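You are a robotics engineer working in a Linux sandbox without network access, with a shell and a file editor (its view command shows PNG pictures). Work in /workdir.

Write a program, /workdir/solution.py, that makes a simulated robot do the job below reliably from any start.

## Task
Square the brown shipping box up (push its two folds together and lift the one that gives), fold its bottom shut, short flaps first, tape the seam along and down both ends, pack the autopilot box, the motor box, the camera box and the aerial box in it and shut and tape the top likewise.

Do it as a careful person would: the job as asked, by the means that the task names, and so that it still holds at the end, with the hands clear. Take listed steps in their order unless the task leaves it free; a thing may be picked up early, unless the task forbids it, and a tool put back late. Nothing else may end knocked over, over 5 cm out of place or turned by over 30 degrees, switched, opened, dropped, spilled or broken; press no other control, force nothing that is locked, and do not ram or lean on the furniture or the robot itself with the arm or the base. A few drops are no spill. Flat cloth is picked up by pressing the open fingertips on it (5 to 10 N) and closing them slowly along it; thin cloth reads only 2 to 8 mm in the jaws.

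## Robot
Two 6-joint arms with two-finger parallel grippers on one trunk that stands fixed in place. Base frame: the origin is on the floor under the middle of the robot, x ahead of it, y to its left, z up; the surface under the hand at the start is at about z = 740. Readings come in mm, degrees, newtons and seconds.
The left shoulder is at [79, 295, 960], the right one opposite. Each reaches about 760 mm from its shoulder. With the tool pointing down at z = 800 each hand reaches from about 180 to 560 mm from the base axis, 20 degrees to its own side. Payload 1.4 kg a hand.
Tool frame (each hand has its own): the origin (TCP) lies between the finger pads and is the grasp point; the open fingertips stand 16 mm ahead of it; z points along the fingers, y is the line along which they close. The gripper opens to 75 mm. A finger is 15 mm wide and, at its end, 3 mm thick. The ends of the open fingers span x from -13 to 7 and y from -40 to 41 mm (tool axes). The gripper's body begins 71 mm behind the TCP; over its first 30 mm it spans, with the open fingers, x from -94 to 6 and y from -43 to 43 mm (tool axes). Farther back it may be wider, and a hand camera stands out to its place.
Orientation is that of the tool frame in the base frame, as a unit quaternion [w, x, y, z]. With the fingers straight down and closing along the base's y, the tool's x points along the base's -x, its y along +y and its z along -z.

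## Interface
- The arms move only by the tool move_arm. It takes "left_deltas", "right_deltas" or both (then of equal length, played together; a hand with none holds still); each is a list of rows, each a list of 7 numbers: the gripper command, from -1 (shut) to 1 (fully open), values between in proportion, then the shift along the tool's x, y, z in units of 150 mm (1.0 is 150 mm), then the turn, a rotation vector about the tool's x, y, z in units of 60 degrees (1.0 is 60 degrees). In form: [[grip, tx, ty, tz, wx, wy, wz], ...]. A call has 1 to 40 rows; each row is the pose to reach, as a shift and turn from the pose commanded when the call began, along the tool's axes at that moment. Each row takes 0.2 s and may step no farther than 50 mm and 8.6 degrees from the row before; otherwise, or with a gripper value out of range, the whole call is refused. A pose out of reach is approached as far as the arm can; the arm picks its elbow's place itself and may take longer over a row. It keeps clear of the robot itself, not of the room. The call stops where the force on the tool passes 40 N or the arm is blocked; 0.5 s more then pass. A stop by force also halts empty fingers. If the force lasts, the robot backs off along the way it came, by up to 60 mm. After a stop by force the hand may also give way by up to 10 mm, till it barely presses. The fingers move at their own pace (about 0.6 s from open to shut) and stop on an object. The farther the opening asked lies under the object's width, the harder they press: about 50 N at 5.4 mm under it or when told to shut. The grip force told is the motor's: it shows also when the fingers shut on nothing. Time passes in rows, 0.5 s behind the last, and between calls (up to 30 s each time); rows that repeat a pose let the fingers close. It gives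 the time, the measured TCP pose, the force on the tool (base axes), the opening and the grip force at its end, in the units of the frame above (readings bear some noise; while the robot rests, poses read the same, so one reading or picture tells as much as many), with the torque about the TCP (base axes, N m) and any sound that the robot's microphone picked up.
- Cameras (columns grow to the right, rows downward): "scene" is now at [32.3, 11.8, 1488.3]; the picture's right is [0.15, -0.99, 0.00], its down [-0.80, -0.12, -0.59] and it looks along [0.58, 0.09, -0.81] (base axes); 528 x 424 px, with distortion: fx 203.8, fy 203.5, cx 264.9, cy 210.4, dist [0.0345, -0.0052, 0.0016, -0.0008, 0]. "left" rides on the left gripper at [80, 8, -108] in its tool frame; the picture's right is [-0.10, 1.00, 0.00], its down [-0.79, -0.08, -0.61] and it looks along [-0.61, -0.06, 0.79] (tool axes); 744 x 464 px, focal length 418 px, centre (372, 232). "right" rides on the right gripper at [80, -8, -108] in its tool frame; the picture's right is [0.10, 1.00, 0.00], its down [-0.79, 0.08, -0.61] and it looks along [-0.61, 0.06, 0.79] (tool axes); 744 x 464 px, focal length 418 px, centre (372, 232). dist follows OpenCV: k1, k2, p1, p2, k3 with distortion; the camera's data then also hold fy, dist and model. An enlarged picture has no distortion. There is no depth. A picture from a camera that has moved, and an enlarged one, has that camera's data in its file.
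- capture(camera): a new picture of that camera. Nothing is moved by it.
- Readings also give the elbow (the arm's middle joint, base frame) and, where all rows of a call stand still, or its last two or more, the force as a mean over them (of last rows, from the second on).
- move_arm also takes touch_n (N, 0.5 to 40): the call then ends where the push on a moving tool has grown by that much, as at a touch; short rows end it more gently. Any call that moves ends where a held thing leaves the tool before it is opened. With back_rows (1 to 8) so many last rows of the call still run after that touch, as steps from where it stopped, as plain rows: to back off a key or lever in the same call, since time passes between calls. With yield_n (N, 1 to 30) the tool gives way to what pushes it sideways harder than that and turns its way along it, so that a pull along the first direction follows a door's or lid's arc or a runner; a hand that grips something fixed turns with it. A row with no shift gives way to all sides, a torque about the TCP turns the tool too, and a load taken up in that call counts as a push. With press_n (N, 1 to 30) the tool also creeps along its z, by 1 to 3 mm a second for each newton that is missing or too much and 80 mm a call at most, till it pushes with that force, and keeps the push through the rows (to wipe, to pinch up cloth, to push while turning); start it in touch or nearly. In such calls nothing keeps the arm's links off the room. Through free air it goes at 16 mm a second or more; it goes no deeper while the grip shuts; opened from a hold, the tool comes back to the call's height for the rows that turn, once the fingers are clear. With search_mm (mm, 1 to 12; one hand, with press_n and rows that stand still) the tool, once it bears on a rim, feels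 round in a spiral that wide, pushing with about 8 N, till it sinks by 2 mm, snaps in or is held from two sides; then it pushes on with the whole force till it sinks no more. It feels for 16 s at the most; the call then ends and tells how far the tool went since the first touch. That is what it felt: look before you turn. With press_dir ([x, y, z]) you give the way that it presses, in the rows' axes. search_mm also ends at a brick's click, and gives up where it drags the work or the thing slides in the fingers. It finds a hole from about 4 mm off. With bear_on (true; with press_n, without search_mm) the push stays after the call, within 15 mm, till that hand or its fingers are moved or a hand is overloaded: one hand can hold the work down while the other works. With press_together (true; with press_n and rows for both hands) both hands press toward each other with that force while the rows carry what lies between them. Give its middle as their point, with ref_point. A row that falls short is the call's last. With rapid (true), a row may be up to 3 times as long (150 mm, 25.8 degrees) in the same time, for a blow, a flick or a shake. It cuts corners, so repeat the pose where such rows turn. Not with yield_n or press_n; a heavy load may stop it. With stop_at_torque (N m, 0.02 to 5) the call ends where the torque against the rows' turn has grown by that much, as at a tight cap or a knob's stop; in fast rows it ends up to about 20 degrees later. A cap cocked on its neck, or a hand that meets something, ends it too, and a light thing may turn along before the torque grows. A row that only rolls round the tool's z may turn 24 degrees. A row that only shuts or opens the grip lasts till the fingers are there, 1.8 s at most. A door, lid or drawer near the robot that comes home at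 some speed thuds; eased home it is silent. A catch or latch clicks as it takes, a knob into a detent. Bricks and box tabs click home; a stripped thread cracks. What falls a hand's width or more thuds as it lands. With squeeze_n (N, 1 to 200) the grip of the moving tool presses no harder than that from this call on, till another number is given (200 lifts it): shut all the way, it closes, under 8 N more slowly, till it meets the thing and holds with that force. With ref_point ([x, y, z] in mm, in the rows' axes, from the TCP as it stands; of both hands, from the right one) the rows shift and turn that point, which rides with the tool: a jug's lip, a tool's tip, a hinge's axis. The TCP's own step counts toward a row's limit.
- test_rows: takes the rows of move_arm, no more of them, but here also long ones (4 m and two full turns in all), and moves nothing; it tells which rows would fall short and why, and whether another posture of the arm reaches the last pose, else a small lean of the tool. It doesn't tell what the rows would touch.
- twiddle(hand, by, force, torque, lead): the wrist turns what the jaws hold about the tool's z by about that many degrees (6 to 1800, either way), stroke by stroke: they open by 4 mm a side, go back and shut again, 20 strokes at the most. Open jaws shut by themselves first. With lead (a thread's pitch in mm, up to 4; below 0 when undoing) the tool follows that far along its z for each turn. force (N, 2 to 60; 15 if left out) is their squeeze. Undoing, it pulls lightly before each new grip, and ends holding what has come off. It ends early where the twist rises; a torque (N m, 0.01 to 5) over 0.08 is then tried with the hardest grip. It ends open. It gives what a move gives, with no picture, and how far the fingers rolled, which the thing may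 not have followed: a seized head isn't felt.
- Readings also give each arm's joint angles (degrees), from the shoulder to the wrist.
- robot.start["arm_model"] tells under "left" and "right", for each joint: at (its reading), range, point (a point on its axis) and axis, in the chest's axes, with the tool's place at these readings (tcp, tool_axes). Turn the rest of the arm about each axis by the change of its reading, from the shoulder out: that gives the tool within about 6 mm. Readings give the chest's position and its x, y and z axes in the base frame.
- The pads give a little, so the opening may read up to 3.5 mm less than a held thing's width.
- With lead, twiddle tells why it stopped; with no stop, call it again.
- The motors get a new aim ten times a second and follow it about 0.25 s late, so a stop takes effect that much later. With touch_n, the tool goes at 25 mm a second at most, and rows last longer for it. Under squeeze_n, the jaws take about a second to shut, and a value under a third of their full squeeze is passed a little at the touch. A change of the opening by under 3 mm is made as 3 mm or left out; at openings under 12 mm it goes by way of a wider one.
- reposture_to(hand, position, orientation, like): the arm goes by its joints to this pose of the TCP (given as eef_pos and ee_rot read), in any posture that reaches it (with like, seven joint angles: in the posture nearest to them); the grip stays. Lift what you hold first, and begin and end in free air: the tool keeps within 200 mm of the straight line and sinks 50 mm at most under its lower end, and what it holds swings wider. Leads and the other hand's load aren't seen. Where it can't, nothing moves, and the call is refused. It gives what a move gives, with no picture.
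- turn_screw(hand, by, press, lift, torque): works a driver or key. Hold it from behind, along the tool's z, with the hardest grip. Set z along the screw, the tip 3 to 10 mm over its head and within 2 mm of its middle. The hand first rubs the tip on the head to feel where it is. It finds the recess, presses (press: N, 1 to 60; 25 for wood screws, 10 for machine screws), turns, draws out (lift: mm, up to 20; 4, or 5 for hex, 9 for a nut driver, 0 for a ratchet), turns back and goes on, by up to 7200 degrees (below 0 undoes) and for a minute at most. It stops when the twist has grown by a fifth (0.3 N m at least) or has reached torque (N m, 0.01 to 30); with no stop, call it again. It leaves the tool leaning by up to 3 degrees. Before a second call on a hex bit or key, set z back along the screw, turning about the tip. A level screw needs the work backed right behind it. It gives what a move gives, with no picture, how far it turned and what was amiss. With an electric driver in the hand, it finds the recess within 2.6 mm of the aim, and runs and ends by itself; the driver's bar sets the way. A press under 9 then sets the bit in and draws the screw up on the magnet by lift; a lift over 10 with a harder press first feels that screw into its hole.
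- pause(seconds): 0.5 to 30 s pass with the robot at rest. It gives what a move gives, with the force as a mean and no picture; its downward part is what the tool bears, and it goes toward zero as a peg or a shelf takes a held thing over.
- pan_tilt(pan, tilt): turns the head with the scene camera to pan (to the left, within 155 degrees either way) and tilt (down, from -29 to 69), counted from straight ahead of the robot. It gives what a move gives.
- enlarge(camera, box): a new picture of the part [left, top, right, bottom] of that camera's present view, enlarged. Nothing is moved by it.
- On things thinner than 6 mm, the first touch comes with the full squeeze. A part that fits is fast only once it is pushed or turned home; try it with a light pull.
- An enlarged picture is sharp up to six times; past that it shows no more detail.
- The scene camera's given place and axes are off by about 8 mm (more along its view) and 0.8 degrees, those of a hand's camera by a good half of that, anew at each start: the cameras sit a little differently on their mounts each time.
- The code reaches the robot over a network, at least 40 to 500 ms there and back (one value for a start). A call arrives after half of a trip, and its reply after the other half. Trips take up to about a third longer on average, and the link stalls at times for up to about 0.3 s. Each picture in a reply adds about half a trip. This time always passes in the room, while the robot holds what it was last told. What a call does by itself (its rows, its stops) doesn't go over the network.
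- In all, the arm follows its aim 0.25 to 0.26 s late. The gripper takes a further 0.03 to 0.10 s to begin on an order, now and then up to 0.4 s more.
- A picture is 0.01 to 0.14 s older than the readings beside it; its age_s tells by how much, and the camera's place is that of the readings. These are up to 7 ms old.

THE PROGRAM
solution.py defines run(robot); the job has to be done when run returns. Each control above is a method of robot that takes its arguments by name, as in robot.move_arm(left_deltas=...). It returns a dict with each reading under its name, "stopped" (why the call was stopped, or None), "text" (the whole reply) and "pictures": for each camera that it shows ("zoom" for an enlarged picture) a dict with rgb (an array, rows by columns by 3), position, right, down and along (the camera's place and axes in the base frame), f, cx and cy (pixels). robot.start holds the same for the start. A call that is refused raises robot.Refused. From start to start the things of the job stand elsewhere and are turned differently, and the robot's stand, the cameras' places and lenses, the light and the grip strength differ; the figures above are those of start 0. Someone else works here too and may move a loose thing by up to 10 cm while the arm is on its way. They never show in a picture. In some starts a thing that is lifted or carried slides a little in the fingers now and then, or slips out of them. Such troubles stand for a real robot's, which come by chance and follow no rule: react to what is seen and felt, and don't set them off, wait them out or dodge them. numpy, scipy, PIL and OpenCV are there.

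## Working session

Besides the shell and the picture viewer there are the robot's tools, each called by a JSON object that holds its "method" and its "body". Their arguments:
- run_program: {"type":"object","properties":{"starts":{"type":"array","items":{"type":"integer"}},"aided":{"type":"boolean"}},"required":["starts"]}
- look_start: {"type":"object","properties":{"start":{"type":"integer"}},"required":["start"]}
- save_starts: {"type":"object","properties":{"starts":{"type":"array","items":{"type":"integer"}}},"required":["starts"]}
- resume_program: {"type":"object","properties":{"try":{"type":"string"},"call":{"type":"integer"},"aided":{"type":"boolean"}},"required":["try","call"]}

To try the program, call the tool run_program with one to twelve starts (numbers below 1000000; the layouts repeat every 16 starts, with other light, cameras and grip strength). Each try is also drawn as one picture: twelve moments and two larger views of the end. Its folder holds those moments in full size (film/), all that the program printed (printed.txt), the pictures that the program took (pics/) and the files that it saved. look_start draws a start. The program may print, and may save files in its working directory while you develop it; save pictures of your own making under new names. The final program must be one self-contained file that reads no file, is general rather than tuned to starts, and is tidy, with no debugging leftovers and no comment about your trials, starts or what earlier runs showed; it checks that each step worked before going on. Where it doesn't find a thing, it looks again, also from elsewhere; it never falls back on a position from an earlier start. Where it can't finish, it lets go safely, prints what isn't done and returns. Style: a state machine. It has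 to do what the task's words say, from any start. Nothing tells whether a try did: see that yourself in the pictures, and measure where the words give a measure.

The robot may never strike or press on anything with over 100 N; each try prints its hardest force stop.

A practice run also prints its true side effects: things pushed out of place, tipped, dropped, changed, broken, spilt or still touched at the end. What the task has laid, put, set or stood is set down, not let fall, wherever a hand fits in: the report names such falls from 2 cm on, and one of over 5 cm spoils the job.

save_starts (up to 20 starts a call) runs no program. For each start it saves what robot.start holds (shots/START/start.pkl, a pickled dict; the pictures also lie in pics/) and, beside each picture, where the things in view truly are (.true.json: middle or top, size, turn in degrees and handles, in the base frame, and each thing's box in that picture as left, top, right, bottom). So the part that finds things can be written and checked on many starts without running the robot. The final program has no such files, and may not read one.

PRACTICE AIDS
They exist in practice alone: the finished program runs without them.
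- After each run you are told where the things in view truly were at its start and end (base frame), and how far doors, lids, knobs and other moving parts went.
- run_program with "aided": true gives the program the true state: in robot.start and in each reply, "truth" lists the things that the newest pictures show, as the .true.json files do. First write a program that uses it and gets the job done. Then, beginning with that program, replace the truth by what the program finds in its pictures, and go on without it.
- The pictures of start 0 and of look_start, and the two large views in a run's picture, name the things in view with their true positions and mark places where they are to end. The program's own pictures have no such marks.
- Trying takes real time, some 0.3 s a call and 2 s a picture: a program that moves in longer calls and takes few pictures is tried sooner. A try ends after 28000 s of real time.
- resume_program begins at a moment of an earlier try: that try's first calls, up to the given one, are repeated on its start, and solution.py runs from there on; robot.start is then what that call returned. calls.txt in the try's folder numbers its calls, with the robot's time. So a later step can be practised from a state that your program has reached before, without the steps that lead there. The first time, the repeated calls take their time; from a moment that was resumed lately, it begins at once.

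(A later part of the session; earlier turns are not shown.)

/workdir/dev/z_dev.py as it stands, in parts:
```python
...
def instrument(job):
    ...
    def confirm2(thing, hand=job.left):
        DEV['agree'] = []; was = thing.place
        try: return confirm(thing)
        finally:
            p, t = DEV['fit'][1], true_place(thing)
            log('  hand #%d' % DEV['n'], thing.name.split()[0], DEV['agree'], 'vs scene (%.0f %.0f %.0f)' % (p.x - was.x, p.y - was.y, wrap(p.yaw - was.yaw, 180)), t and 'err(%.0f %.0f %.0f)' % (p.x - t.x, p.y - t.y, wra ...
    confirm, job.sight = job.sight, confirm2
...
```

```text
swivel: a move was stopped: stopped in row 5 (left hand): the held thing left the tool; the commanded pose is now the measured one

start 3: the program ran to its end; ended at 287 s after 175 calls; force stops 0; side effects: none; picture: runs/067_start3/film.png
truly, at the start (base frame, mm): brown shipping box middle [433.0, -64.0, 742.0], turned -90.0 degrees; autopilot box middle [334.0, 151.0, 755.0], turned 113.0 degrees; brown shipping box inside top [389.0, -64.0, 818.0], turned -90.0 degrees; motor box middle [576.0, 230.0, 760.0], turned 79.0 degrees; camera box middle [478.0, 144.0, 757.0], turned 5.0 degrees; aerial box middle [615.0, 132.0, 755.0], turned -86.0 degrees; brown shipping box front bottom flap middle [344.0, -64.0, 742.0], turned to 0.0 degrees (shut 90.0, open 0.0); brown shipping box left bottom flap middle [348.0, -29.0, 748.0], turned to 0.0 degrees (shut 90.0, open 0.0); brown shipping box back bottom flap middle [344.0, -214.0, 751.0], turned to 0.0 degrees (shut 90.0, open 0.0); brown shipping box left wall middle [433.0, -29.0, 748.0], turned to 2.0 degrees (shut 90.0, open 0.0); brown shipping box back wall middle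 [433.0, -214.0, 751.0], turned to 178.0 degrees (shut 90.0, open 0.0); brown shipping box left top flap middle [518.0, -29.0, 748.0], turned to 0.0 degrees (shut 90.0, open 0.0); brown shipping box front top flap middle [522.0, -64.0, 742.0], turned to 0.0 degrees (shut 90.0, open 0.0); brown shipping box back top flap middle [522.0, -214.0, 751.0], turned to 0.0 degrees (shut 90.0, open 0.0)
truly, at the end (base frame, mm): brown shipping box middle [610.0, -162.0, 742.0], turned -145.0 degrees; autopilot box middle [309.0, 266.0, 755.0], turned 92.0 degrees; brown shipping box inside top [584.0, -125.0, 819.0], turned -145.0 degrees; motor box middle [585.0, 231.0, 760.0], turned 83.0 degrees; aerial box middle [400.0, 265.0, 755.0], turned 92.0 degrees; brown shipping box left bottom flap middle [599.0, -66.0, 782.0], turned to 1.6 degrees (shut 90.0, open 0.0); brown shipping box front bottom flap middle [559.0, -89.0, 742.0], turned to -0.0 degrees (shut 90.0, open 0.0); brown shipping box right wall middle [465.0, -262.0, 780.0], turned to 30.1 degrees (shut 90.0, open 0.0); brown shipping box right bottom flap middle [417.0, -192.0, 780.0], turned to -0.0 degrees (shut 90.0, open 0.0); brown shipping box back wall middle [503.0, -236.0, 821.0], turned to 149.9 degrees (shut 90.0, open 0.0); brown shipping box back bottom flap middle [453.0, -163.0, 821.0], turned to 0.0 degrees (shut 90.0, open 0.0); brown shipping box left wall middle [648.0, -135.0, 783.0], turned to 30.1 degrees (shut 90.0, open 0.0); brown shipping box back top flap middle [554.0, -309.0, 821.0], turned to 0.5 degrees (shut 90.0, open 0.0); red tape gun middle [525.0, -443.0, 769.0], turned 4.0 degrees; brown shipping box left top flap middle [696.0, -205.0, 782.0], turned to 1.1 degrees (shut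 90.0, open 0.0); brown shipping box front top flap middle [660.0, -235.0, 742.0], turned to 0.1 degrees (shut 90.0, open 0.0)
truly, parts that move: brown shipping box front bottom flap turns from 90 (shut) to 0 (open) degrees: 0 at the start, -0.1 to 0.1 on the way, -0 at the end; brown shipping box left bottom flap turns from 90 (shut) to 0 (open) degrees: 0 at the start, 0 to 1.9 on the way, 1.6 at the end; brown shipping box back bottom flap turns from 90 (shut) to 0 (open) degrees: 0 at the start, 0 to 0 on the way, 0 at the end; brown shipping box left wall turns from 90 (shut) to 0 (open) degrees: 2 at the start, 2 to 98.3 on the way, 30.1 at the end; brown shipping box back wall turns from 90 (shut) to 0 (open) degrees: 178 at the start, 81.7 to 178 on the way, 149.9 at the end; brown shipping box left top flap turns from 90 (shut) to 0 (open) degrees: 0 at the start, 0 to 1.4 on the way, 1.1 at the end; brown shipping box front top flap turns from 90 (shut) to 0 (open) degrees: 0 at the start, 0 to 0.3 on the way, 0.1 at the end; brown shipping box back top flap turns from 90 (shut) to 0 (open) degrees: 0 at the start, 0 to 0.5 on the way, 0.5 at the end
overbend: a move was stopped: stopped in row 3 (left hand): the arm was blocked; the commanded pose is now the measured one
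overbend: a move was stopped: stopped in row 3 (left hand): the arm was blocked; the commanded pose is now the measured one
overbend: a move was stopped: stopped in row 3 (left hand): the arm was blocked; the commanded pose is now the measured one
overbend: the right hand cannot reach [539. -85. 848.]
overbend: the right hand cannot reach [ 551. -112.  858.]
overbend: the right hand cannot reach [ 571. -123.  842.]

start 5: the program ran to its end; ended at 398 s after 244 calls; force stops 0; side effects: none; picture: runs/067_start5/film.png
truly, at the start (base frame, mm): brown shipping box middle [365.0, -161.0, 742.0], turned -78.0 degrees; autopilot box middle [351.0, 182.0, 755.0], turned -93.0 degrees; brown shipping box inside top [321.0, -170.0, 818.0], turned -78.0 degrees; motor box middle [647.0, 125.0, 760.0], turned 15.0 degrees; camera box middle [528.0, 95.0, 757.0], turned -65.0 degrees; aerial box middle [477.0, 302.0, 755.0], turned -38.0 degrees; brown shipping box left bottom flap middle [274.0, -144.0, 748.0], turned to 0.0 degrees (shut 90.0, open 0.0); brown shipping box left wall middle [357.0, -126.0, 748.0], turned to 2.0 degrees (shut 90.0, open 0.0); brown shipping box front bottom flap middle [278.0, -179.0, 742.0], turned to 0.0 degrees (shut 90.0, open 0.0); brown shipping box left top flap middle [441.0, -109.0, 748.0], turned to 0.0 degrees (shut 90.0, open 0.0); brown shipping box front top flap middle [452.0, -142.0, 742.0], turned to 0.0 degrees (shut 90.0, open 0.0); brown shipping box back bottom flap middle [309.0, -326.0, 751.0], turned to 0.0 degrees (shut 90.0, open 0.0); brown shipping box back wall middle [396.0, -307.0, 751.0], turned to 178.0 degrees (shut 90.0, open 0.0); brown shipping box back top flap middle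 [483.0, -289.0, 751.0], turned to 0.0 degrees (shut 90.0, open 0.0)
truly, at the end (base frame, mm): brown shipping box middle [284.0, -10.0, 866.0], turned -109.0 degrees; autopilot box middle [281.0, 264.0, 755.0], turned 87.0 degrees; brown shipping box inside top [356.0, -35.0, 911.0], turned -109.0 degrees; motor box middle [277.0, 371.0, 760.0], turned -92.0 degrees; camera box middle [358.0, 264.0, 757.0], turned 87.0 degrees; aerial box middle [477.0, 302.0, 755.0], turned -38.0 degrees; brown shipping box left bottom flap middle [379.0, 37.0, 931.0], turned to 61.5 degrees (shut 90.0, open 0.0); brown shipping box right bottom flap middle [333.0, -108.0, 914.0], turned to 88.3 degrees (shut 90.0, open 0.0); brown shipping box front bottom flap middle [283.0, -10.0, 955.0], turned to -1.3 degrees (shut 90.0, open 0.0); brown shipping box right wall middle [320.0, -143.0, 866.0], turned to 87.9 degrees (shut 90.0, open 0.0); brown shipping box left wall middle [391.0, 69.0, 866.0], turned to 87.9 degrees (shut 90.0, open 0.0); brown shipping box back bottom flap middle [426.0, -64.0, 955.0], turned to 1.2 degrees (shut 90.0, open 0.0); brown shipping box back wall middle [428.0, -64.0, 866.0], turned to 92.1 degrees (shut 90.0, open 0.0); brown shipping box right top flap middle [320.0, -144.0, 781.0], turned to -0.3 degrees (shut 90.0, open 0.0); brown shipping box left top flap middle [392.0, 68.0, 781.0], turned to 0.2 degrees (shut 90.0, open 0.0); brown shipping box front top flap middle [278.0, -8.0, 777.0], turned to -9.4 degrees (shut 90.0, open 0.0)
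truly, parts that move: brown shipping box left bottom flap turns from 90 (shut) to 0 (open) degrees: 0 at the start, 0 to 104.5 on the way, 61.5 at the end; brown shipping box left wall turns from 90 (shut) to 0 (open) degrees: 2 at the start, 2 to 135 on the way, 87.9 at the end; brown shipping box front bottom flap turns from 90 (shut) to 0 (open) degrees: 0 at the start, -14 to 0.1 on the way, -1.3 at the end; brown shipping box left top flap turns from 90 (shut) to 0 (open) degrees: 0 at the start, 0 to 0.2 on the way, 0.2 at the end; brown shipping box front top flap turns from 90 (shut) to 0 (open) degrees: 0 at the start, -21.7 to 5.9 on the way, -9.4 at the end; brown shipping box back bottom flap turns from 90 (shut) to 0 (open) degrees: 0 at the start, -0.2 to 1.3 on the way, 1.2 at the end; brown shipping box back wall turns from 90 (shut) to 0 (open) degrees: 178 at the start, 45 to 178 on the way, 92.1 at the end; brown shipping box back top flap turns from 90 (shut) to 0 (open) degrees: 0 at the start, 0 to 1 on the way, 0.7 at the end
clear: the motor box was missed
clear: the motor box was missed
clear: the motor box was missed
short_flaps: a short flap was not creased
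short_flaps: a short flap was not creased
short_flaps: a short flap was not creased

start 6: the program ran to its end; ended at 237 s after 161 calls; force stops 0; side effects: none; picture: runs/067_start6/film.png
truly, at the start (base frame, mm): brown shipping box middle [279.0, -163.0, 742.0], turned -76.0 degrees; autopilot box middle [461.0, -108.0, 755.0], turned 83.0 degrees; brown shipping box inside top [236.0, -174.0, 818.0], turned -76.0 degrees; motor box middle [404.0, 94.0, 760.0], turned 108.0 degrees; camera box middle [302.0, 110.0, 757.0], turned 57.0 degrees; aerial box middle [573.0, 82.0, 755.0], turned -11.0 degrees; brown shipping box back top flap middle [401.0, -288.0, 751.0], turned to 0.0 degrees (shut 90.0, open 0.0); brown shipping box back wall middle [314.0, -309.0, 751.0], turned to 178.0 degrees (shut 90.0, open 0.0); brown shipping box back bottom flap middle [228.0, -330.0, 751.0], turned to 0.0 degrees (shut 90.0, open 0.0); brown shipping box front top flap middle [365.0, -143.0, 742.0], turned to 0.0 degrees (shut 90.0, open 0.0); brown shipping box left top flap middle [353.0, -109.0, 748.0], turned to 0.0 degrees (shut 90.0, open 0.0); brown shipping box left wall middle [271.0, -129.0, 748.0], turned to 2.0 degrees (shut 90.0, open 0.0); brown shipping box front bottom flap middle [193.0, -184.0, 742.0], turned to 0.0 degrees (shut 90.0, open 0.0); red tape gun middle [417.0, -525.0, 769.0], turned -4.0 degrees; brown shipping box left bottom flap middle [188.0, -149.0, 748.0], turned to 0.0 degrees (shut 90.0, open 0.0); leaflet middle [699.0, -212.0, 873.0], turned -78.0 degrees
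truly, at the end (base frame, mm): brown shipping box middle [279.0, -163.0, 742.0], turned -76.0 degrees; autopilot box middle [454.0, 251.0, 755.0], turned -84.0 degrees; brown shipping box inside top [236.0, -174.0, 818.0], turned -76.0 degrees; aerial box middle [360.0, 276.0, 755.0], turned -85.0 degrees; brown shipping box left wall middle [271.0, -129.0, 748.0], turned to 2.0 degrees (shut 90.0, open 0.0); brown shipping box back wall middle [314.0, -309.0, 751.0], turned to 178.0 degrees (shut 90.0, open 0.0); brown shipping box left bottom flap middle [188.0, -149.0, 748.0], turned to 0.0 degrees (shut 90.0, open 0.0); brown shipping box left top flap middle [353.0, -109.0, 748.0], turned to 0.0 degrees (shut 90.0, open 0.0); brown shipping box right top flap middle [405.0, -323.0, 744.0], turned to -0.0 degrees (shut 90.0, open 0.0); brown shipping box front bottom flap middle [193.0, -184.0, 742.0], turned to 0.0 degrees (shut 90.0, open 0.0); brown shipping box back bottom flap middle [228.0, -330.0, 751.0], turned to 0.0 degrees (shut 90.0, open 0.0); brown shipping box back top flap middle [401.0, -288.0, 751.0], turned to 0.0 degrees (shut 90.0, open 0.0); brown shipping box front top flap middle [365.0, -143.0, 742.0], turned to 0.0 degrees (shut 90.0, open 0.0); red tape gun middle [417.0, -525.0, 769.0], turned -4.0 degrees; leaflet middle [699.0, -212.0, 873.0], turned -78.0 degrees
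truly, parts that move: brown shipping box back top flap turns from 90 (shut) to 0 (open) degrees: 0 at the start, 0 to 0 on the way, 0 at the end; brown shipping box back wall turns from 90 (shut) to 0 (open) degrees: 178 at the start, 178 to 178 on the way, 178 at the end; brown shipping box back bottom flap turns from 90 (shut) to 0 (open) degrees: 0 at the start, 0 to 0 on the way, 0 at the end; brown shipping box front top flap turns from 90 (shut) to 0 (open) degrees: 0 at the start, 0 to 0 on the way, 0 at the end; brown shipping box left top flap turns from 90 (shut) to 0 (open) degrees: 0 at the start, 0 to 0 on the way, 0 at the end; brown shipping box left wall turns from 90 (shut) to 0 (open) degrees: 2 at the start, 2 to 2 on the way, 2 at the end; brown shipping box front bottom flap turns from 90 (shut) to 0 (open) degrees: 0 at the start, 0 to 0 on the way, 0 at the end; brown shipping box left bottom flap turns from 90 (shut) to 0 (open) degrees: 0 at the start, 0 to 0 on the way, 0 at the end
clear: the camera box is no longer where it was
clear: the camera box is no longer where it was
clear: the camera box is no longer where it was
clear: the camera box is no longer where it was
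drag: the shipping box has been moved
drag: the shipping box has been moved

start 7: the program ran to its end; ended at 161 s after 121 calls; force stops 0; side effects: none; picture: runs/067_start7/film.png
truly, at the start (base frame, mm): brown shipping box middle [517.0, -102.0, 742.0], turned -82.0 degrees; autopilot box middle [574.0, 237.0, 755.0], turned 15.0 degrees; brown shipping box inside top [473.0, -108.0, 818.0], turned -82.0 degrees; motor box middle [379.0, 159.0, 760.0], turned -34.0 degrees; camera box middle [491.0, 109.0, 757.0], turned 153.0 degrees; aerial box middle [611.0, 132.0, 755.0], turned 28.0 degrees; brown shipping box front bottom flap middle [429.0, -114.0, 742.0], turned to 0.0 degrees (shut 90.0, open 0.0); brown shipping box left bottom flap middle [428.0, -78.0, 748.0], turned to 0.0 degrees (shut 90.0, open 0.0); brown shipping box back bottom flap middle [449.0, -262.0, 751.0], turned to 0.0 degrees (shut 90.0, open 0.0); brown shipping box left wall middle [512.0, -67.0, 748.0], turned to 2.0 degrees (shut 90.0, open 0.0); brown shipping box back wall middle [537.0, -250.0, 751.0], turned to 178.0 degrees (shut 90.0, open 0.0); brown shipping box left top flap middle [596.0, -55.0, 748.0], turned to 0.0 degrees (shut 90.0, open 0.0); brown shipping box front top flap middle [605.0, -90.0, 742.0], turned to 0.0 degrees (shut 90.0, open 0.0); brown shipping box back top flap middle [625.0, -238.0, 751.0], turned to 0.0 degrees (shut 90.0, open 0.0)
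truly, at the end (base frame, mm): brown shipping box middle [517.0, -102.0, 742.0], turned -82.0 degrees; autopilot box middle [574.0, 237.0, 755.0], turned 15.0 degrees; brown shipping box inside top [473.0, -108.0, 818.0], turned -82.0 degrees; motor box middle [352.0, 145.0, 767.0], turned 2.0 degrees; camera box middle [491.0, 109.0, 757.0], turned 153.0 degrees; aerial box middle [611.0, 132.0, 755.0], turned 28.0 degrees; brown shipping box left bottom flap middle [428.0, -78.0, 748.0], turned to 0.0 degrees (shut 90.0, open 0.0); brown shipping box left wall middle [512.0, -67.0, 748.0], turned to 2.0 degrees (shut 90.0, open 0.0); brown shipping box front bottom flap middle [429.0, -114.0, 742.0], turned to 0.0 degrees (shut 90.0, open 0.0); brown shipping box left top flap middle [596.0, -55.0, 748.0], turned to 0.0 degrees (shut 90.0, open 0.0); brown shipping box front top flap middle [605.0, -90.0, 742.0], turned to 0.0 degrees (shut 90.0, open 0.0); brown shipping box back bottom flap middle [449.0, -262.0, 751.0], turned to 0.0 degrees (shut 90.0, open 0.0); brown shipping box back wall middle [537.0, -250.0, 751.0], turned to 178.0 degrees (shut 90.0, open 0.0)
truly, parts that move: brown shipping box front bottom flap turns from 90 (shut) to 0 (open) degrees: 0 at the start, 0 to 0 on the way, 0 at the end; brown shipping box left bottom flap turns from 90 (shut) to 0 (open) degrees: 0 at the start, 0 to 0 on the way, 0 at the end; brown shipping box back bottom flap turns from 90 (shut) to 0 (open) degrees: 0 at the start, 0 to 0 on the way, 0 at the end; brown shipping box left wall turns from 90 (shut) to 0 (open) degrees: 2 at the start, 2 to 2 on the way, 2 at the end; brown shipping box back wall turns from 90 (shut) to 0 (open) degrees: 178 at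 the start, 178 to 178 on the way, 178 at the end; brown shipping box left top flap turns from 90 (shut) to 0 (open) degrees: 0 at the start, 0 to 0 on the way, 0 at the end; brown shipping box front top flap turns from 90 (shut) to 0 (open) degrees: 0 at the start, 0 to 0 on the way, 0 at the end; brown shipping box back top flap turns from 90 (shut) to 0 (open) degrees: 0 at the start, 0 to 0 on the way, 0 at the end
clear: the motor box was missed
clear: the motor box is no longer where it was
clear: the motor box was missed
clear: the motor box was missed
clear: the motor box was missed
clear: the motor box was missed

start 9: the program ran to its end; ended at 321 s after 197 calls; force stops 0; side effects: none; picture: runs/067_start9/film.png
truly, at the start (base frame, mm): brown shipping box middle [439.0, -217.0, 742.0], turned -60.0 degrees; autopilot box middle [618.0, 56.0, 755.0], turned 27.0 degrees; brown shipping box inside top [400.0, -239.0, 818.0], turned -60.0 degrees; motor box middle [471.0, -26.0, 760.0], turned -90.0 degrees; camera box middle [331.0, 7.0, 757.0], turned -120.0 degrees; aerial box middle [367.0, 169.0, 755.0], turned 8.0 degrees; brown shipping box front bottom flap middle [362.0, -261.0, 742.0], turned to 0.0 degrees (shut 90.0, open 0.0); brown shipping box left bottom flap middle [348.0, -229.0, 748.0], turned to 0.0 degrees (shut 90.0, open 0.0); brown shipping box back bottom flap middle [437.0, -391.0, 751.0], turned to 0.0 degrees (shut 90.0, open 0.0); brown shipping box left wall middle [422.0, -187.0, 748.0], turned to 2.0 degrees (shut 90.0, open 0.0); brown shipping box back wall middle [514.0, -347.0, 751.0], turned to 178.0 degrees (shut 90.0, open 0.0); brown shipping box left top flap middle [495.0,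 -144.0, 748.0], turned to 0.0 degrees (shut 90.0, open 0.0); brown shipping box front top flap middle [516.0, -173.0, 742.0], turned to 0.0 degrees (shut 90.0, open 0.0); brown shipping box back top flap middle [591.0, -303.0, 751.0], turned to 0.0 degrees (shut 90.0, open 0.0); leaflet middle [759.0, -245.0, 873.0], turned -84.0 degrees; red tape gun middle [575.0, -629.0, 769.0], turned -2.0 degrees
truly, at the end (base frame, mm): brown shipping box middle [645.0, -76.0, 742.0], turned -102.0 degrees; autopilot box middle [396.0, 256.0, 755.0], turned -86.0 degrees; brown shipping box inside top [602.0, -67.0, 819.0], turned -102.0 degrees; motor box middle [505.0, 213.0, 760.0], turned 91.0 degrees; camera box middle [490.0, 278.0, 757.0], turned 92.0 degrees; aerial box middle [310.0, 268.0, 755.0], turned -87.0 degrees; brown shipping box left bottom flap middle [571.0, -18.0, 775.0], turned to 1.1 degrees (shut 90.0, open 0.0); brown shipping box front bottom flap middle [558.0, -58.0, 742.0], turned to -0.1 degrees (shut 90.0, open 0.0); brown shipping box right bottom flap middle [526.0, -235.0, 772.0], turned to 0.0 degrees (shut 90.0, open 0.0); brown shipping box right wall middle [609.0, -252.0, 772.0], turned to 23.8 degrees (shut 90.0, open 0.0); brown shipping box back bottom flap middle [531.0, -193.0, 806.0], turned to 0.0 degrees (shut 90.0, open 0.0); brown shipping box back wall middle [618.0, -211.0, 806.0], turned to 156.2 degrees (shut 90.0, open 0.0); brown shipping box left wall middle [654.0, -35.0, 776.0], turned to 23.8 degrees (shut 90.0, open 0.0); brown shipping box back top flap middle [705.0, -229.0, 806.0], turned to -0.3 degrees (shut 90.0, open 0.0); brown shipping box left top flap middle [737.0, -52.0, 776.0], turned to 0.2 degrees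 (shut 90.0, open 0.0); brown shipping box front top flap middle [732.0, -94.0, 742.0], turned to 0.4 degrees (shut 90.0, open 0.0)
truly, parts that move: brown shipping box front bottom flap turns from 90 (shut) to 0 (open) degrees: 0 at the start, -0.2 to 0.1 on the way, -0.1 at the end; brown shipping box left bottom flap turns from 90 (shut) to 0 (open) degrees: 0 at the start, 0 to 1.8 on the way, 1.1 at the end; brown shipping box back bottom flap turns from 90 (shut) to 0 (open) degrees: 0 at the start, 0 to 0 on the way, 0 at the end; brown shipping box left wall turns from 90 (shut) to 0 (open) degrees: 2 at the start, 2 to 97.5 on the way, 23.8 at the end; brown shipping box back wall turns from 90 (shut) to 0 (open) degrees: 178 at the start, 82.5 to 178 on the way, 156.2 at the end; brown shipping box left top flap turns from 90 (shut) to 0 (open) degrees: 0 at the start, 0 to 0.2 on the way, 0.2 at the end; brown shipping box front top flap turns from 90 (shut) to 0 (open) degrees: 0 at the start, 0 to 0.4 on the way, 0.4 at the end; brown shipping box back top flap turns from 90 (shut) to 0 (open) degrees: 0 at the start, -0.3 to 0 on the way, -0.3 at the end
overbend: a move was stopped: stopped in row 3 (left hand): the arm was blocked; the commanded pose is now the measured one
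overbend: a move was stopped: stopped in row 3 (left hand): the arm was blocked (hand on something outside); the commanded pose is now the measured one
overbend: a move was stopped: stopped in row 3 (left hand): the arm was blocked (hand on something outside); the commanded pose is now the measured one
overbend: a move was stopped: stopped in row 3 (left hand): the arm was blocked; the commanded pose is now the measured one
overbend: the right hand is held up
overbend: the right hand is held up

start 10: the program ran to its end; ended at 149 s after 118 calls; force stops 0; side effects: none; picture: runs/067_start10/film.png
truly, at the start (base frame, mm): autopilot box middle [303.0, 138.0, 755.0], turned -158.0 degrees; brown shipping box inside top [340.0, -159.0, 818.0], turned -5.0 degrees; motor box middle [379.0, 233.0, 760.0], turned -9.0 degrees; camera box middle [422.0, 124.0, 757.0], turned -176.0 degrees; aerial box middle [539.0, 126.0, 755.0], turned 7.0 degrees; brown shipping box left bottom flap middle [301.0, -196.0, 748.0], turned to 0.0 degrees (shut 90.0, open 0.0); brown shipping box left wall middle [309.0, -111.0, 748.0], turned to 2.0 degrees (shut 90.0, open 0.0); brown shipping box front bottom flap middle [336.0, -203.0, 742.0], turned to 0.0 degrees (shut 90.0, open 0.0); brown shipping box left top flap middle [317.0, -26.0, 748.0], turned to 0.0 degrees (shut 90.0, open 0.0); brown shipping box front top flap middle [352.0, -26.0, 742.0], turned to 0.0 degrees (shut 90.0, open 0.0); brown shipping box back bottom flap middle [485.0, -217.0, 751.0], turned to 0.0 degrees (shut 90.0, open 0.0); brown shipping box back wall middle [493.0, -128.0, 751.0], turned to 178.0 degrees (shut 90.0, open 0.0); brown shipping box back top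 flap middle [502.0, -40.0, 751.0], turned to 0.0 degrees (shut 90.0, open 0.0); red tape gun middle [414.0, -470.0, 769.0], turned -10.0 degrees
truly, at the end (base frame, mm): autopilot box middle [281.0, 272.0, 755.0], turned 91.0 degrees; brown shipping box inside top [340.0, -159.0, 818.0], turned -5.0 degrees; motor box middle [379.0, 233.0, 760.0], turned -9.0 degrees; camera box middle [422.0, 124.0, 757.0], turned -176.0 degrees; aerial box middle [279.0, 387.0, 755.0], turned -90.0 degrees; brown shipping box front top flap middle [352.0, -26.0, 742.0], turned to 0.0 degrees (shut 90.0, open 0.0); brown shipping box back top flap middle [502.0, -40.0, 751.0], turned to 0.0 degrees (shut 90.0, open 0.0); brown shipping box left top flap middle [317.0, -26.0, 748.0], turned to 0.0 degrees (shut 90.0, open 0.0); brown shipping box right top flap middle [536.0, -47.0, 744.0], turned to -0.0 degrees (shut 90.0, open 0.0); brown shipping box back wall middle [493.0, -128.0, 751.0], turned to 178.0 degrees (shut 90.0, open 0.0); brown shipping box left wall middle [309.0, -111.0, 748.0], turned to 2.0 degrees (shut 90.0, open 0.0); brown shipping box front bottom flap middle [336.0, -203.0, 742.0], turned to 0.0 degrees (shut 90.0, open 0.0); brown shipping box left bottom flap middle [301.0, -196.0, 748.0], turned to 0.0 degrees (shut 90.0, open 0.0); brown shipping box back bottom flap middle [485.0, -217.0, 751.0], turned to 0.0 degrees (shut 90.0, open 0.0); red tape gun middle [414.0, -470.0, 769.0], turned -10.0 degrees; leaflet middle [801.0, -119.0, 873.0], turned -90.0 degrees
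truly, parts that move: brown shipping box left bottom flap turns from 90 (shut) to 0 (open) degrees: 0 at the start, 0 to 0 on the way, 0 at the end; brown shipping box left wall turns from 90 (shut) to 0 (open) degrees: 2 at the start, 2 to 2 on the way, 2 at the end; brown shipping box front bottom flap turns from 90 (shut) to 0 (open) degrees: 0 at the start, 0 to 0 on the way, 0 at the end; brown shipping box left top flap turns from 90 (shut) to 0 (open) degrees: 0 at the start, 0 to 0 on the way, 0 at the end; brown shipping box front top flap turns from 90 (shut) to 0 (open) degrees: 0 at the start, 0 to 0 on the way, 0 at the end; brown shipping box back bottom flap turns from 90 (shut) to 0 (open) degrees: 0 at the start, 0 to 0 on the way, 0 at the end; brown shipping box back wall turns from 90 (shut) to 0 (open) degrees: 178 at the start, 178 to 178 on the way, 178 at the end; brown shipping box back top flap turns from 90 (shut) to 0 (open) degrees: 0 at the start, 0 to 0 on the way, 0 at the end
clear: the camera box is no longer where it was
clear: the camera box is no longer where it was
clear: the camera box is no longer where it was
clear: the camera box is no longer where it was
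clear: the camera box is no longer where it was
clear: the camera box is no longer where it was

start 12: the program ran to its end; ended at 202 s after 121 calls; force stops 0; side effects: none; picture: runs/067_start12/film.png
truly, at the start (base frame, mm): brown shipping box middle [460.0, 26.0, 742.0], turned -81.0 degrees; autopilot box middle [297.0, 362.0, 755.0], turned 94.0 degrees; brown shipping box inside top [416.0, 19.0, 818.0], turned -81.0 degrees; motor box middle [429.0, 304.0, 760.0], turned -36.0 degrees; camera box middle [603.0, 285.0, 757.0], turned -61.0 degrees; aerial box middle [256.0, 121.0, 755.0], turned -14.0 degrees; brown shipping box left bottom flap middle [370.0, 47.0, 748.0], turned to 0.0 degrees (shut 90.0, open 0.0); brown shipping box front bottom flap middle [372.0, 12.0, 742.0], turned to 0.0 degrees (shut 90.0, open 0.0); brown shipping box back bottom flap middle [397.0, -136.0, 751.0], turned to 0.0 degrees (shut 90.0, open 0.0); brown shipping box left wall middle [454.0, 61.0, 748.0], turned to 2.0 degrees (shut 90.0, open 0.0); brown shipping box back wall middle [485.0, -122.0, 751.0], turned to 178.0 degrees (shut 90.0, open 0.0); brown shipping box left top flap middle [538.0, 75.0, 748.0], turned to 0.0 degrees (shut 90.0, open 0.0); brown shipping box front top flap middle [547.0, 41.0, 742.0], turned to 0.0 degrees (shut 90.0, open 0.0); brown shipping box back top flap middle [572.0, -107.0, 751.0], turned to 0.0 degrees (shut 90.0, open 0.0)
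truly, at the end (base frame, mm): brown shipping box middle [501.0, -40.0, 742.0], turned -101.0 degrees; autopilot box middle [297.0, 362.0, 755.0], turned 94.0 degrees; motor box middle [429.0, 304.0, 760.0], turned -36.0 degrees; camera box middle [603.0, 285.0, 757.0], turned -61.0 degrees; aerial box middle [282.0, 266.0, 755.0], turned -91.0 degrees; red tape gun middle [443.0, -504.0, 769.0], turned 26.0 degrees; brown shipping box right bottom flap middle [397.0, -130.0, 819.0], turned to 0.0 degrees (shut 90.0, open 0.0); brown shipping box right wall middle [480.0, -147.0, 819.0], turned to 92.1 degrees (shut 90.0, open 0.0); brown shipping box left bottom flap middle [440.0, 90.0, 819.0], turned to -0.7 degrees (shut 90.0, open 0.0); brown shipping box right top flap middle [564.0, -163.0, 818.0], turned to -0.0 degrees (shut 90.0, open 0.0); brown shipping box back bottom flap middle [415.0, -17.0, 895.0], turned to 0.0 degrees (shut 90.0, open 0.0); brown shipping box back wall middle [502.0, -34.0, 895.0], turned to 87.9 degrees (shut 90.0, open 0.0); brown shipping box left wall middle [523.0, 73.0, 819.0], turned to 92.1 degrees (shut 90.0, open 0.0)
truly, parts that move: brown shipping box left bottom flap turns from 90 (shut) to 0 (open) degrees: 0 at the start, -0.7 to 1.3 on the way, -0.7 at the end; brown shipping box front bottom flap turns from 90 (shut) to 0 (open) degrees: 0 at the start, -0.1 to 0.1 on the way, -0.1 at the end; brown shipping box back bottom flap turns from 90 (shut) to 0 (open) degrees: 0 at the start, 0 to 0 on the way, 0 at the end; brown shipping box left wall turns from 90 (shut) to 0 (open) degrees: 2 at the start, 2 to 135 on the way, 92.1 at the end; brown shipping box back wall turns from 90 (shut) to 0 (open) degrees: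 178 at the start, 45 to 178 on the way, 87.9 at the end; brown shipping box left top flap turns from 90 (shut) to 0 (open) degrees: 0 at the start, 0 to 3.1 on the way, 1.3 at the end; brown shipping box front top flap turns from 90 (shut) to 0 (open) degrees: 0 at the start, 0 to 0.1 on the way, 0.1 at the end; brown shipping box back top flap turns from 90 (shut) to 0 (open) degrees: 0 at the start, 0 to 0 on the way, 0 at the end
overbend: the left hand finds no way to [ 456. -171.  802.]
overbend: the left hand finds no way to [ 456. -171.  802.]
overbend: the left hand finds no way to [ 454. -170.  802.]
overbend: the left hand finds no way to [ 454. -170.  802.]
overbend: the left hand finds no way to [ 455. -170.  802.]
overbend: the left hand finds no way to [ 456. -171.  802.]

start 13: the program ran to its end; ended at 629 s after 396 calls; force stops 0; side effects: spares gun is still touched; picture: runs/067_start13/film.png
truly, at the start (base frame, mm): brown shipping box middle [546.0, -91.0, 742.0], turned -114.0 degrees; autopilot box middle [555.0, 270.0, 755.0], turned -180.0 degrees; brown shipping box inside top [505.0, -73.0, 818.0], turned -114.0 degrees; motor box middle [742.0, 173.0, 760.0], turned -57.0 degrees; camera box middle [522.0, 129.0, 757.0], turned -35.0 degrees; aerial box middle [414.0, 181.0, 755.0], turned -175.0 degrees; brown shipping box back bottom flap middle [403.0, -191.0, 751.0], turned to 0.0 degrees (shut 90.0, open 0.0); brown shipping box front bottom flap middle [465.0, -55.0, 742.0], turned to 0.0 degrees (shut 90.0, open 0.0); brown shipping box left bottom flap middle [483.0, -24.0, 748.0], turned to 0.0 degrees (shut 90.0, open 0.0); brown shipping box back wall middle [484.0, -228.0, 751.0], turned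 to 178.0 degrees (shut 90.0, open 0.0); brown shipping box left wall middle [560.0, -59.0, 748.0], turned to 2.0 degrees (shut 90.0, open 0.0); brown shipping box back top flap middle [565.0, -264.0, 751.0], turned to 0.0 degrees (shut 90.0, open 0.0)
truly, at the end (base frame, mm): brown shipping box middle [459.0, 75.0, 895.0], turned 49.0 degrees; autopilot box middle [555.0, 270.0, 755.0], turned -180.0 degrees; brown shipping box inside top [425.0, 104.0, 819.0], turned 49.0 degrees; motor box middle [685.0, 183.0, 760.0], turned -58.0 degrees; camera box middle [352.0, 351.0, 757.0], turned -90.0 degrees; aerial box middle [342.0, 257.0, 755.0], turned 90.0 degrees; red tape gun middle [270.0, -411.0, 940.0], turned 157.0 degrees; brown shipping box front bottom flap middle [420.0, 108.0, 857.0], turned to 90.2 degrees (shut 90.0, open 0.0); brown shipping box left top flap middle [449.0, -65.0, 818.0], turned to 0.3 degrees (shut 90.0, open 0.0); brown shipping box back bottom flap middle [421.0, 109.0, 780.0], turned to 90.3 degrees (shut 90.0, open 0.0); brown shipping box left bottom flap middle [375.0, 50.0, 819.0], turned to 90.0 degrees (shut 90.0, open 0.0); brown shipping box left wall middle [385.0, -9.0, 818.0], turned to 89.5 degrees (shut 90.0, open 0.0)
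truly, parts that move: brown shipping box back bottom flap turns from 90 (shut) to 0 (open) degrees: 0 at the start, -1.4 to 90.5 on the way, 90.3 at the end; brown shipping box front bottom flap turns from 90 (shut) to 0 (open) degrees: 0 at the start, -0.7 to 90.4 on the way, 90.2 at the end; brown shipping box left bottom flap turns from 90 (shut) to 0 (open) degrees: 0 at the start, -2.3 to 126.2 on the way, 90 at the end; brown shipping box back wall turns from 90 (shut) to 0 (open) degrees: 178 at the start, 45 to 178 on the way, 90.5 at the end; brown shipping box left wall turns from 90 (shut) to 0 (open) degrees: 2 at the start, 2 to 135 on the way, 89.5 at the end; brown shipping box back top flap turns from 90 (shut) to 0 (open) degrees: 0 at the start, -3.5 to 3.4 on the way, 1 at the end; brown shipping box front top flap turns from 90 (shut) to 0 (open) degrees: 0 at the start, 0 to 15.1 on the way, 6.1 at the end; brown shipping box left top flap turns from 90 (shut) to 0 (open) degrees: 0 at the start, 0 to 0.3 on the way, 0.3 at the end
short_flaps: a short flap was not creased
short_flaps: a short flap was not creased
short_flaps: the right hand is held up
short_flaps: a short flap was not creased
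tape_end: the left hand is held up
hold: the right hand is held up

start 15: the program ran to its end; ended at 153 s after 108 calls; force stops 0; side effects: none; picture: runs/067_start15/film.png
truly, at the start (base frame, mm): brown shipping box middle [523.0, -105.0, 742.0], turned -96.0 degrees; autopilot box middle [482.0, 142.0, 755.0], turned -44.0 degrees; brown shipping box inside top [479.0, -101.0, 818.0], turned -96.0 degrees; motor box middle [442.0, 344.0, 760.0], turned -57.0 degrees; camera box middle [638.0, 44.0, 757.0], turned 52.0 degrees; aerial box middle [656.0, 183.0, 755.0], turned 163.0 degrees; brown shipping box front bottom flap middle [435.0, -97.0, 742.0], turned to 0.0 degrees (shut 90.0, open 0.0); brown shipping box left bottom flap middle [442.0, -62.0, 748.0], turned to 0.0 degrees (shut 90.0, open 0.0); brown shipping box back bottom flap middle [420.0, -246.0, 751.0], turned to 0.0 degrees (shut 90.0, open 0.0); brown shipping box left wall middle [527.0, -71.0, 748.0], turned to 2.0 degrees (shut 90.0, open 0.0); brown shipping box back wall middle [509.0, -255.0, 751.0], turned to 178.0 degrees (shut 90.0, open 0.0); brown shipping box left top flap middle [611.0, -79.0, 748.0], turned to 0.0 degrees (shut 90.0, open 0.0); brown shipping box front top flap middle [612.0, -114.0, 742.0], turned to 0.0 degrees (shut 90.0, open 0.0); brown shipping box back top flap middle [597.0, -263.0, 751.0], turned to 0.0 degrees (shut 90.0, open 0.0)
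truly, at the end (base frame, mm): brown shipping box middle [523.0, -105.0, 742.0], turned -96.0 degrees; autopilot box middle [352.0, 265.0, 755.0], turned 90.0 degrees; brown shipping box inside top [479.0, -101.0, 818.0], turned -96.0 degrees; motor box middle [442.0, 344.0, 760.0], turned -57.0 degrees; camera box middle [638.0, 44.0, 757.0], turned 52.0 degrees; aerial box middle [656.0, 183.0, 755.0], turned 163.0 degrees; brown shipping box left top flap middle [611.0, -79.0, 748.0], turned to 0.0 degrees (shut 90.0, open 0.0); brown shipping box left wall middle [527.0, -71.0, 748.0], turned to 2.0 degrees (shut 90.0, open 0.0); brown shipping box front top flap middle [612.0, -114.0, 742.0], turned to 0.0 degrees (shut 90.0, open 0.0); brown shipping box left bottom flap middle [442.0, -62.0, 748.0], turned to 0.0 degrees (shut 90.0, open 0.0); brown shipping box front bottom flap middle [435.0, -97.0, 742.0], turned to 0.0 degrees (shut 90.0, open 0.0); leaflet middle [839.0, -166.0, 873.0], turned -98.0 degrees; brown shipping box back top flap middle [597.0, -263.0, 751.0], turned to 0.0 degrees (shut 90.0, open 0.0); brown shipping box back wall middle [509.0, -255.0, 751.0], turned to 178.0 degrees (shut 90.0, open 0.0); brown shipping box back bottom flap middle [420.0, -246.0, 751.0], turned to 0.0 degrees (shut 90.0, open 0.0)
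truly, parts that move: brown shipping box front bottom flap turns from 90 (shut) to 0 (open) degrees: 0 at the start, 0 to 0 on the way, 0 at the end; brown shipping box left bottom flap turns from 90 (shut) to 0 (open) degrees: 0 at the start, 0 to 0 on the way, 0 at the end; brown shipping box back bottom flap turns from 90 (shut) to 0 (open) degrees: 0 at the start, 0 to 0 on the way, 0 at the end; brown shipping box left wall turns from 90 (shut) to 0 (open) degrees: 2 at the start, 2 to 2 on the way, 2 at the end; brown shipping box back wall turns from 90 (shut) to 0 (open) degrees: 178 at the start, 178 to 178 on the way, 178 at the end; brown shipping box left top flap turns from 90 (shut) to 0 (open) degrees: 0 at the start, 0 to 0 on the way, 0 at the end; brown shipping box front top flap turns from 90 (shut) to 0 (open) degrees: 0 at the start, 0 to 0 on the way, 0 at the end; brown shipping box back top flap turns from 90 (shut) to 0 (open) degrees: 0 at the start, 0 to 0 on the way, 0 at the end
clear: the camera box is no longer where it was
clear: the camera box is no longer where it was
clear: the camera box is no longer where it was
clear: the camera box is no longer where it was
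clear: the camera box is no longer where it was
clear: the camera box is no longer where it was
```

```bash
cd /workdir
grep -h "hand #" runs/067_start*/log.txt | cut -c1-110 | awk '{print}' | sort -k3,3 | cut -c7- | awk '{printf "%s%s", $0, (NR%2?" ||":"\n")}' | sed 's/vs scene //g' | head -40
```

```text
#114 aerial [0.99] (15 1 -4) err(14 -3 -3) dz [-4] ||#32 aerial [0.93] (5 -4 -6) err(7 -1 -4) dz [-5]
#32 aerial [0.95] (3 -14 -1) err(-1 -8 1) dz [5] ||#33 aerial [0.97] (12 -12 3) err(12 -12 2) dz [2]
#33 aerial [0.98] (2 3 -2) err(-2 3 -1) dz [-3] ||#47 aerial [0.97] (5 -7 -4) err(2 -5 -2) dz [-6]
#60 aerial [0.99] (5 0 4) err(3 0 3) dz [10] ||#61 aerial [0.99] (-4 3 -8) err(-3 4 -2) dz [-9]
#130 autopilot [0.97] (0 -10 -3) err(0 -15 -3) dz [-1] ||#32 autopilot [0.97] (-2 -9 -3) err(1 -8 -3) dz [-3]
#33 autopilot [0.89] (10 -7 0) err(9 -5 0) dz [-13] ||#33 autopilot [0.94] (7 5 3) err(1 9 3) dz [-4]
#33 autopilot [0.99] (-17 -5 3) err(-18 -5 3) dz [9] ||#33 autopilot [0.99] (2 8 0) err(0 8 0) dz [-2]
#45 autopilot [0.99] (-4 0 -2) err(-5 1 -2) dz [0] ||#46 autopilot [0.97] (2 -1 1) err(-1 0 2) dz [3]
#63 autopilot [0.95] (-10 -26 0) err(-9 -23 0) dz [3] ||#107 camera [0.98] (1 4 5) err(-6 9 3) dz [-2]
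#108 camera [0.95] (22 -12 -1) err(19 -11 0) dz [-31] ||#108 camera [0.96] (21 16 4) err(21 15 3) dz [-35]
#118 camera [0.95] (18 -12 -2) err(16 -11 0) dz [-27] ||#33 camera [0.94] (18 31 -2) err(17 26 -4) dz [-26]
#42 camera [0.93] (18 31 -2) err(17 26 -4) dz [-27] ||#46 camera [0.94] (20 4 -5) err(21 5 -4) dz [-23]
#47 camera [0.91] (14 5 6) err(11 4 3) dz [-15] ||#48 camera [0.98] (4 4 1) err(0 4 0) dz [-6]
#49 camera [0.95] (1 -30 -1) err(0 -28 -4) dz [-12] ||#49 camera [0.96] (18 12 5) err(19 12 3) dz [-34]
#52 camera [0.94] (18 30 -3) err(16 25 -5) dz [-26] ||#57 camera [0.99] (0 0 6) err(-1 0 2) dz [-10]
#59 camera [0.96] (21 15 4) err(21 14 2) dz [-36] ||#60 camera [0.92] (8 11 -3) err(8 13 -2) dz [-11]
#60 camera [0.95] (22 -13 -1) err(19 -12 0) dz [-32] ||#62 camera [0.94] (18 32 -6) err(17 27 -7) dz [-28]
#69 camera [0.95] (21 -14 -1) err(19 -13 0) dz [-30] ||#69 camera [0.96] (20 13 5) err(21 13 3) dz [-35]
#72 camera [0.94] (18 28 -4) err(16 25 -5) dz [-24] ||#74 camera [0.99] (14 2 3) err(12 3 1) dz [-12]
#79 camera [0.95] (22 -13 -1) err(19 -12 0) dz [-30] ||#79 camera [0.96] (19 15 5) err(20 14 3) dz [-33]
#88 camera [0.95] (22 -14 -1) err(19 -13 0) dz [-31] ||#88 camera [0.96] (20 14 4) err(21 13 3) dz [-35]
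#98 camera [0.95] (21 -13 -1) err(19 -12 0) dz [-30] ||#98 camera [0.96] (18 12 5) err(19 12 3) dz [-32]
#101 motor [0.97] (3 -1 -6) err(3 -6 -4) dz [-6] ||#102 motor [0.91] (4 -1 -10) err(7 -4 87) dz [-4]
#116 motor [0.93] (4 3 -9) err(6 -1 87) dz [2] ||#32 motor [0.9] (19 9 0) err(17 10 2) dz [-22]
#33 motor [0.84] (0 23 -4) err(1 20 85) dz [-19] ||#48 motor [0.89] (8 4 -30) err(10 0 -35) dz [-3]
#49 motor [0.97] (11 -4 2) err(5 4 3) dz [-12] ||#57 motor [0.91] (5 0 -6) err(7 -3 -11) dz [-2]
#62 motor [0.96] (11 4 0) err(7 3 -3) dz [-14] ||#64 motor [0.97] (12 -5 2) err(4 1 2) dz [-12]
#72 motor [0.92] (6 0 -11) err(8 -3 86) dz [-4] ||#73 motor [0.97] (-1 1 0) err(0 2 -2) dz [4]
#77 motor [0.88] (-13 -12 7) err(-15 -9 6) dz [23] ||#77 motor [0.97] (11 -3 2) err(4 3 3) dz [-12]
#86 motor [0.99] (6 -2 -5) err(4 -6 -5) dz [-4] ||#87 motor [0.94] (3 4 -13) err(5 0 86) dz [3]
#91 motor [0.97] (15 -6 3) err(7 1 3) dz [-13] ||
```

```bash
cd /workdir && python3 - <<'E'
import glob
from PIL import Image
fs=[sorted(glob.glob(f'runs/067_start{s}/pics/*_left.png'))[i] for s,i in ((6,-2),(10,-1),(15,-1),(7,1),(7,2),(5,2))]
print(fs)
m=Image.new('RGB',(1116,464))
for i,f in enumerate(fs): m.paste(Image.open(f).resize((372,232)),((i%3)*372,(i//3)*232))
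m.save('mont.png')
E
```

```text
['runs/067_start6/pics/136_left.png', 'runs/067_start10/pics/139_left.png', 'runs/067_start15/pics/128_left.png', 'runs/067_start7/pics/036_left.png', 'runs/067_start7/pics/054_left.png', 'runs/067_start5/pics/056_left.png']
```

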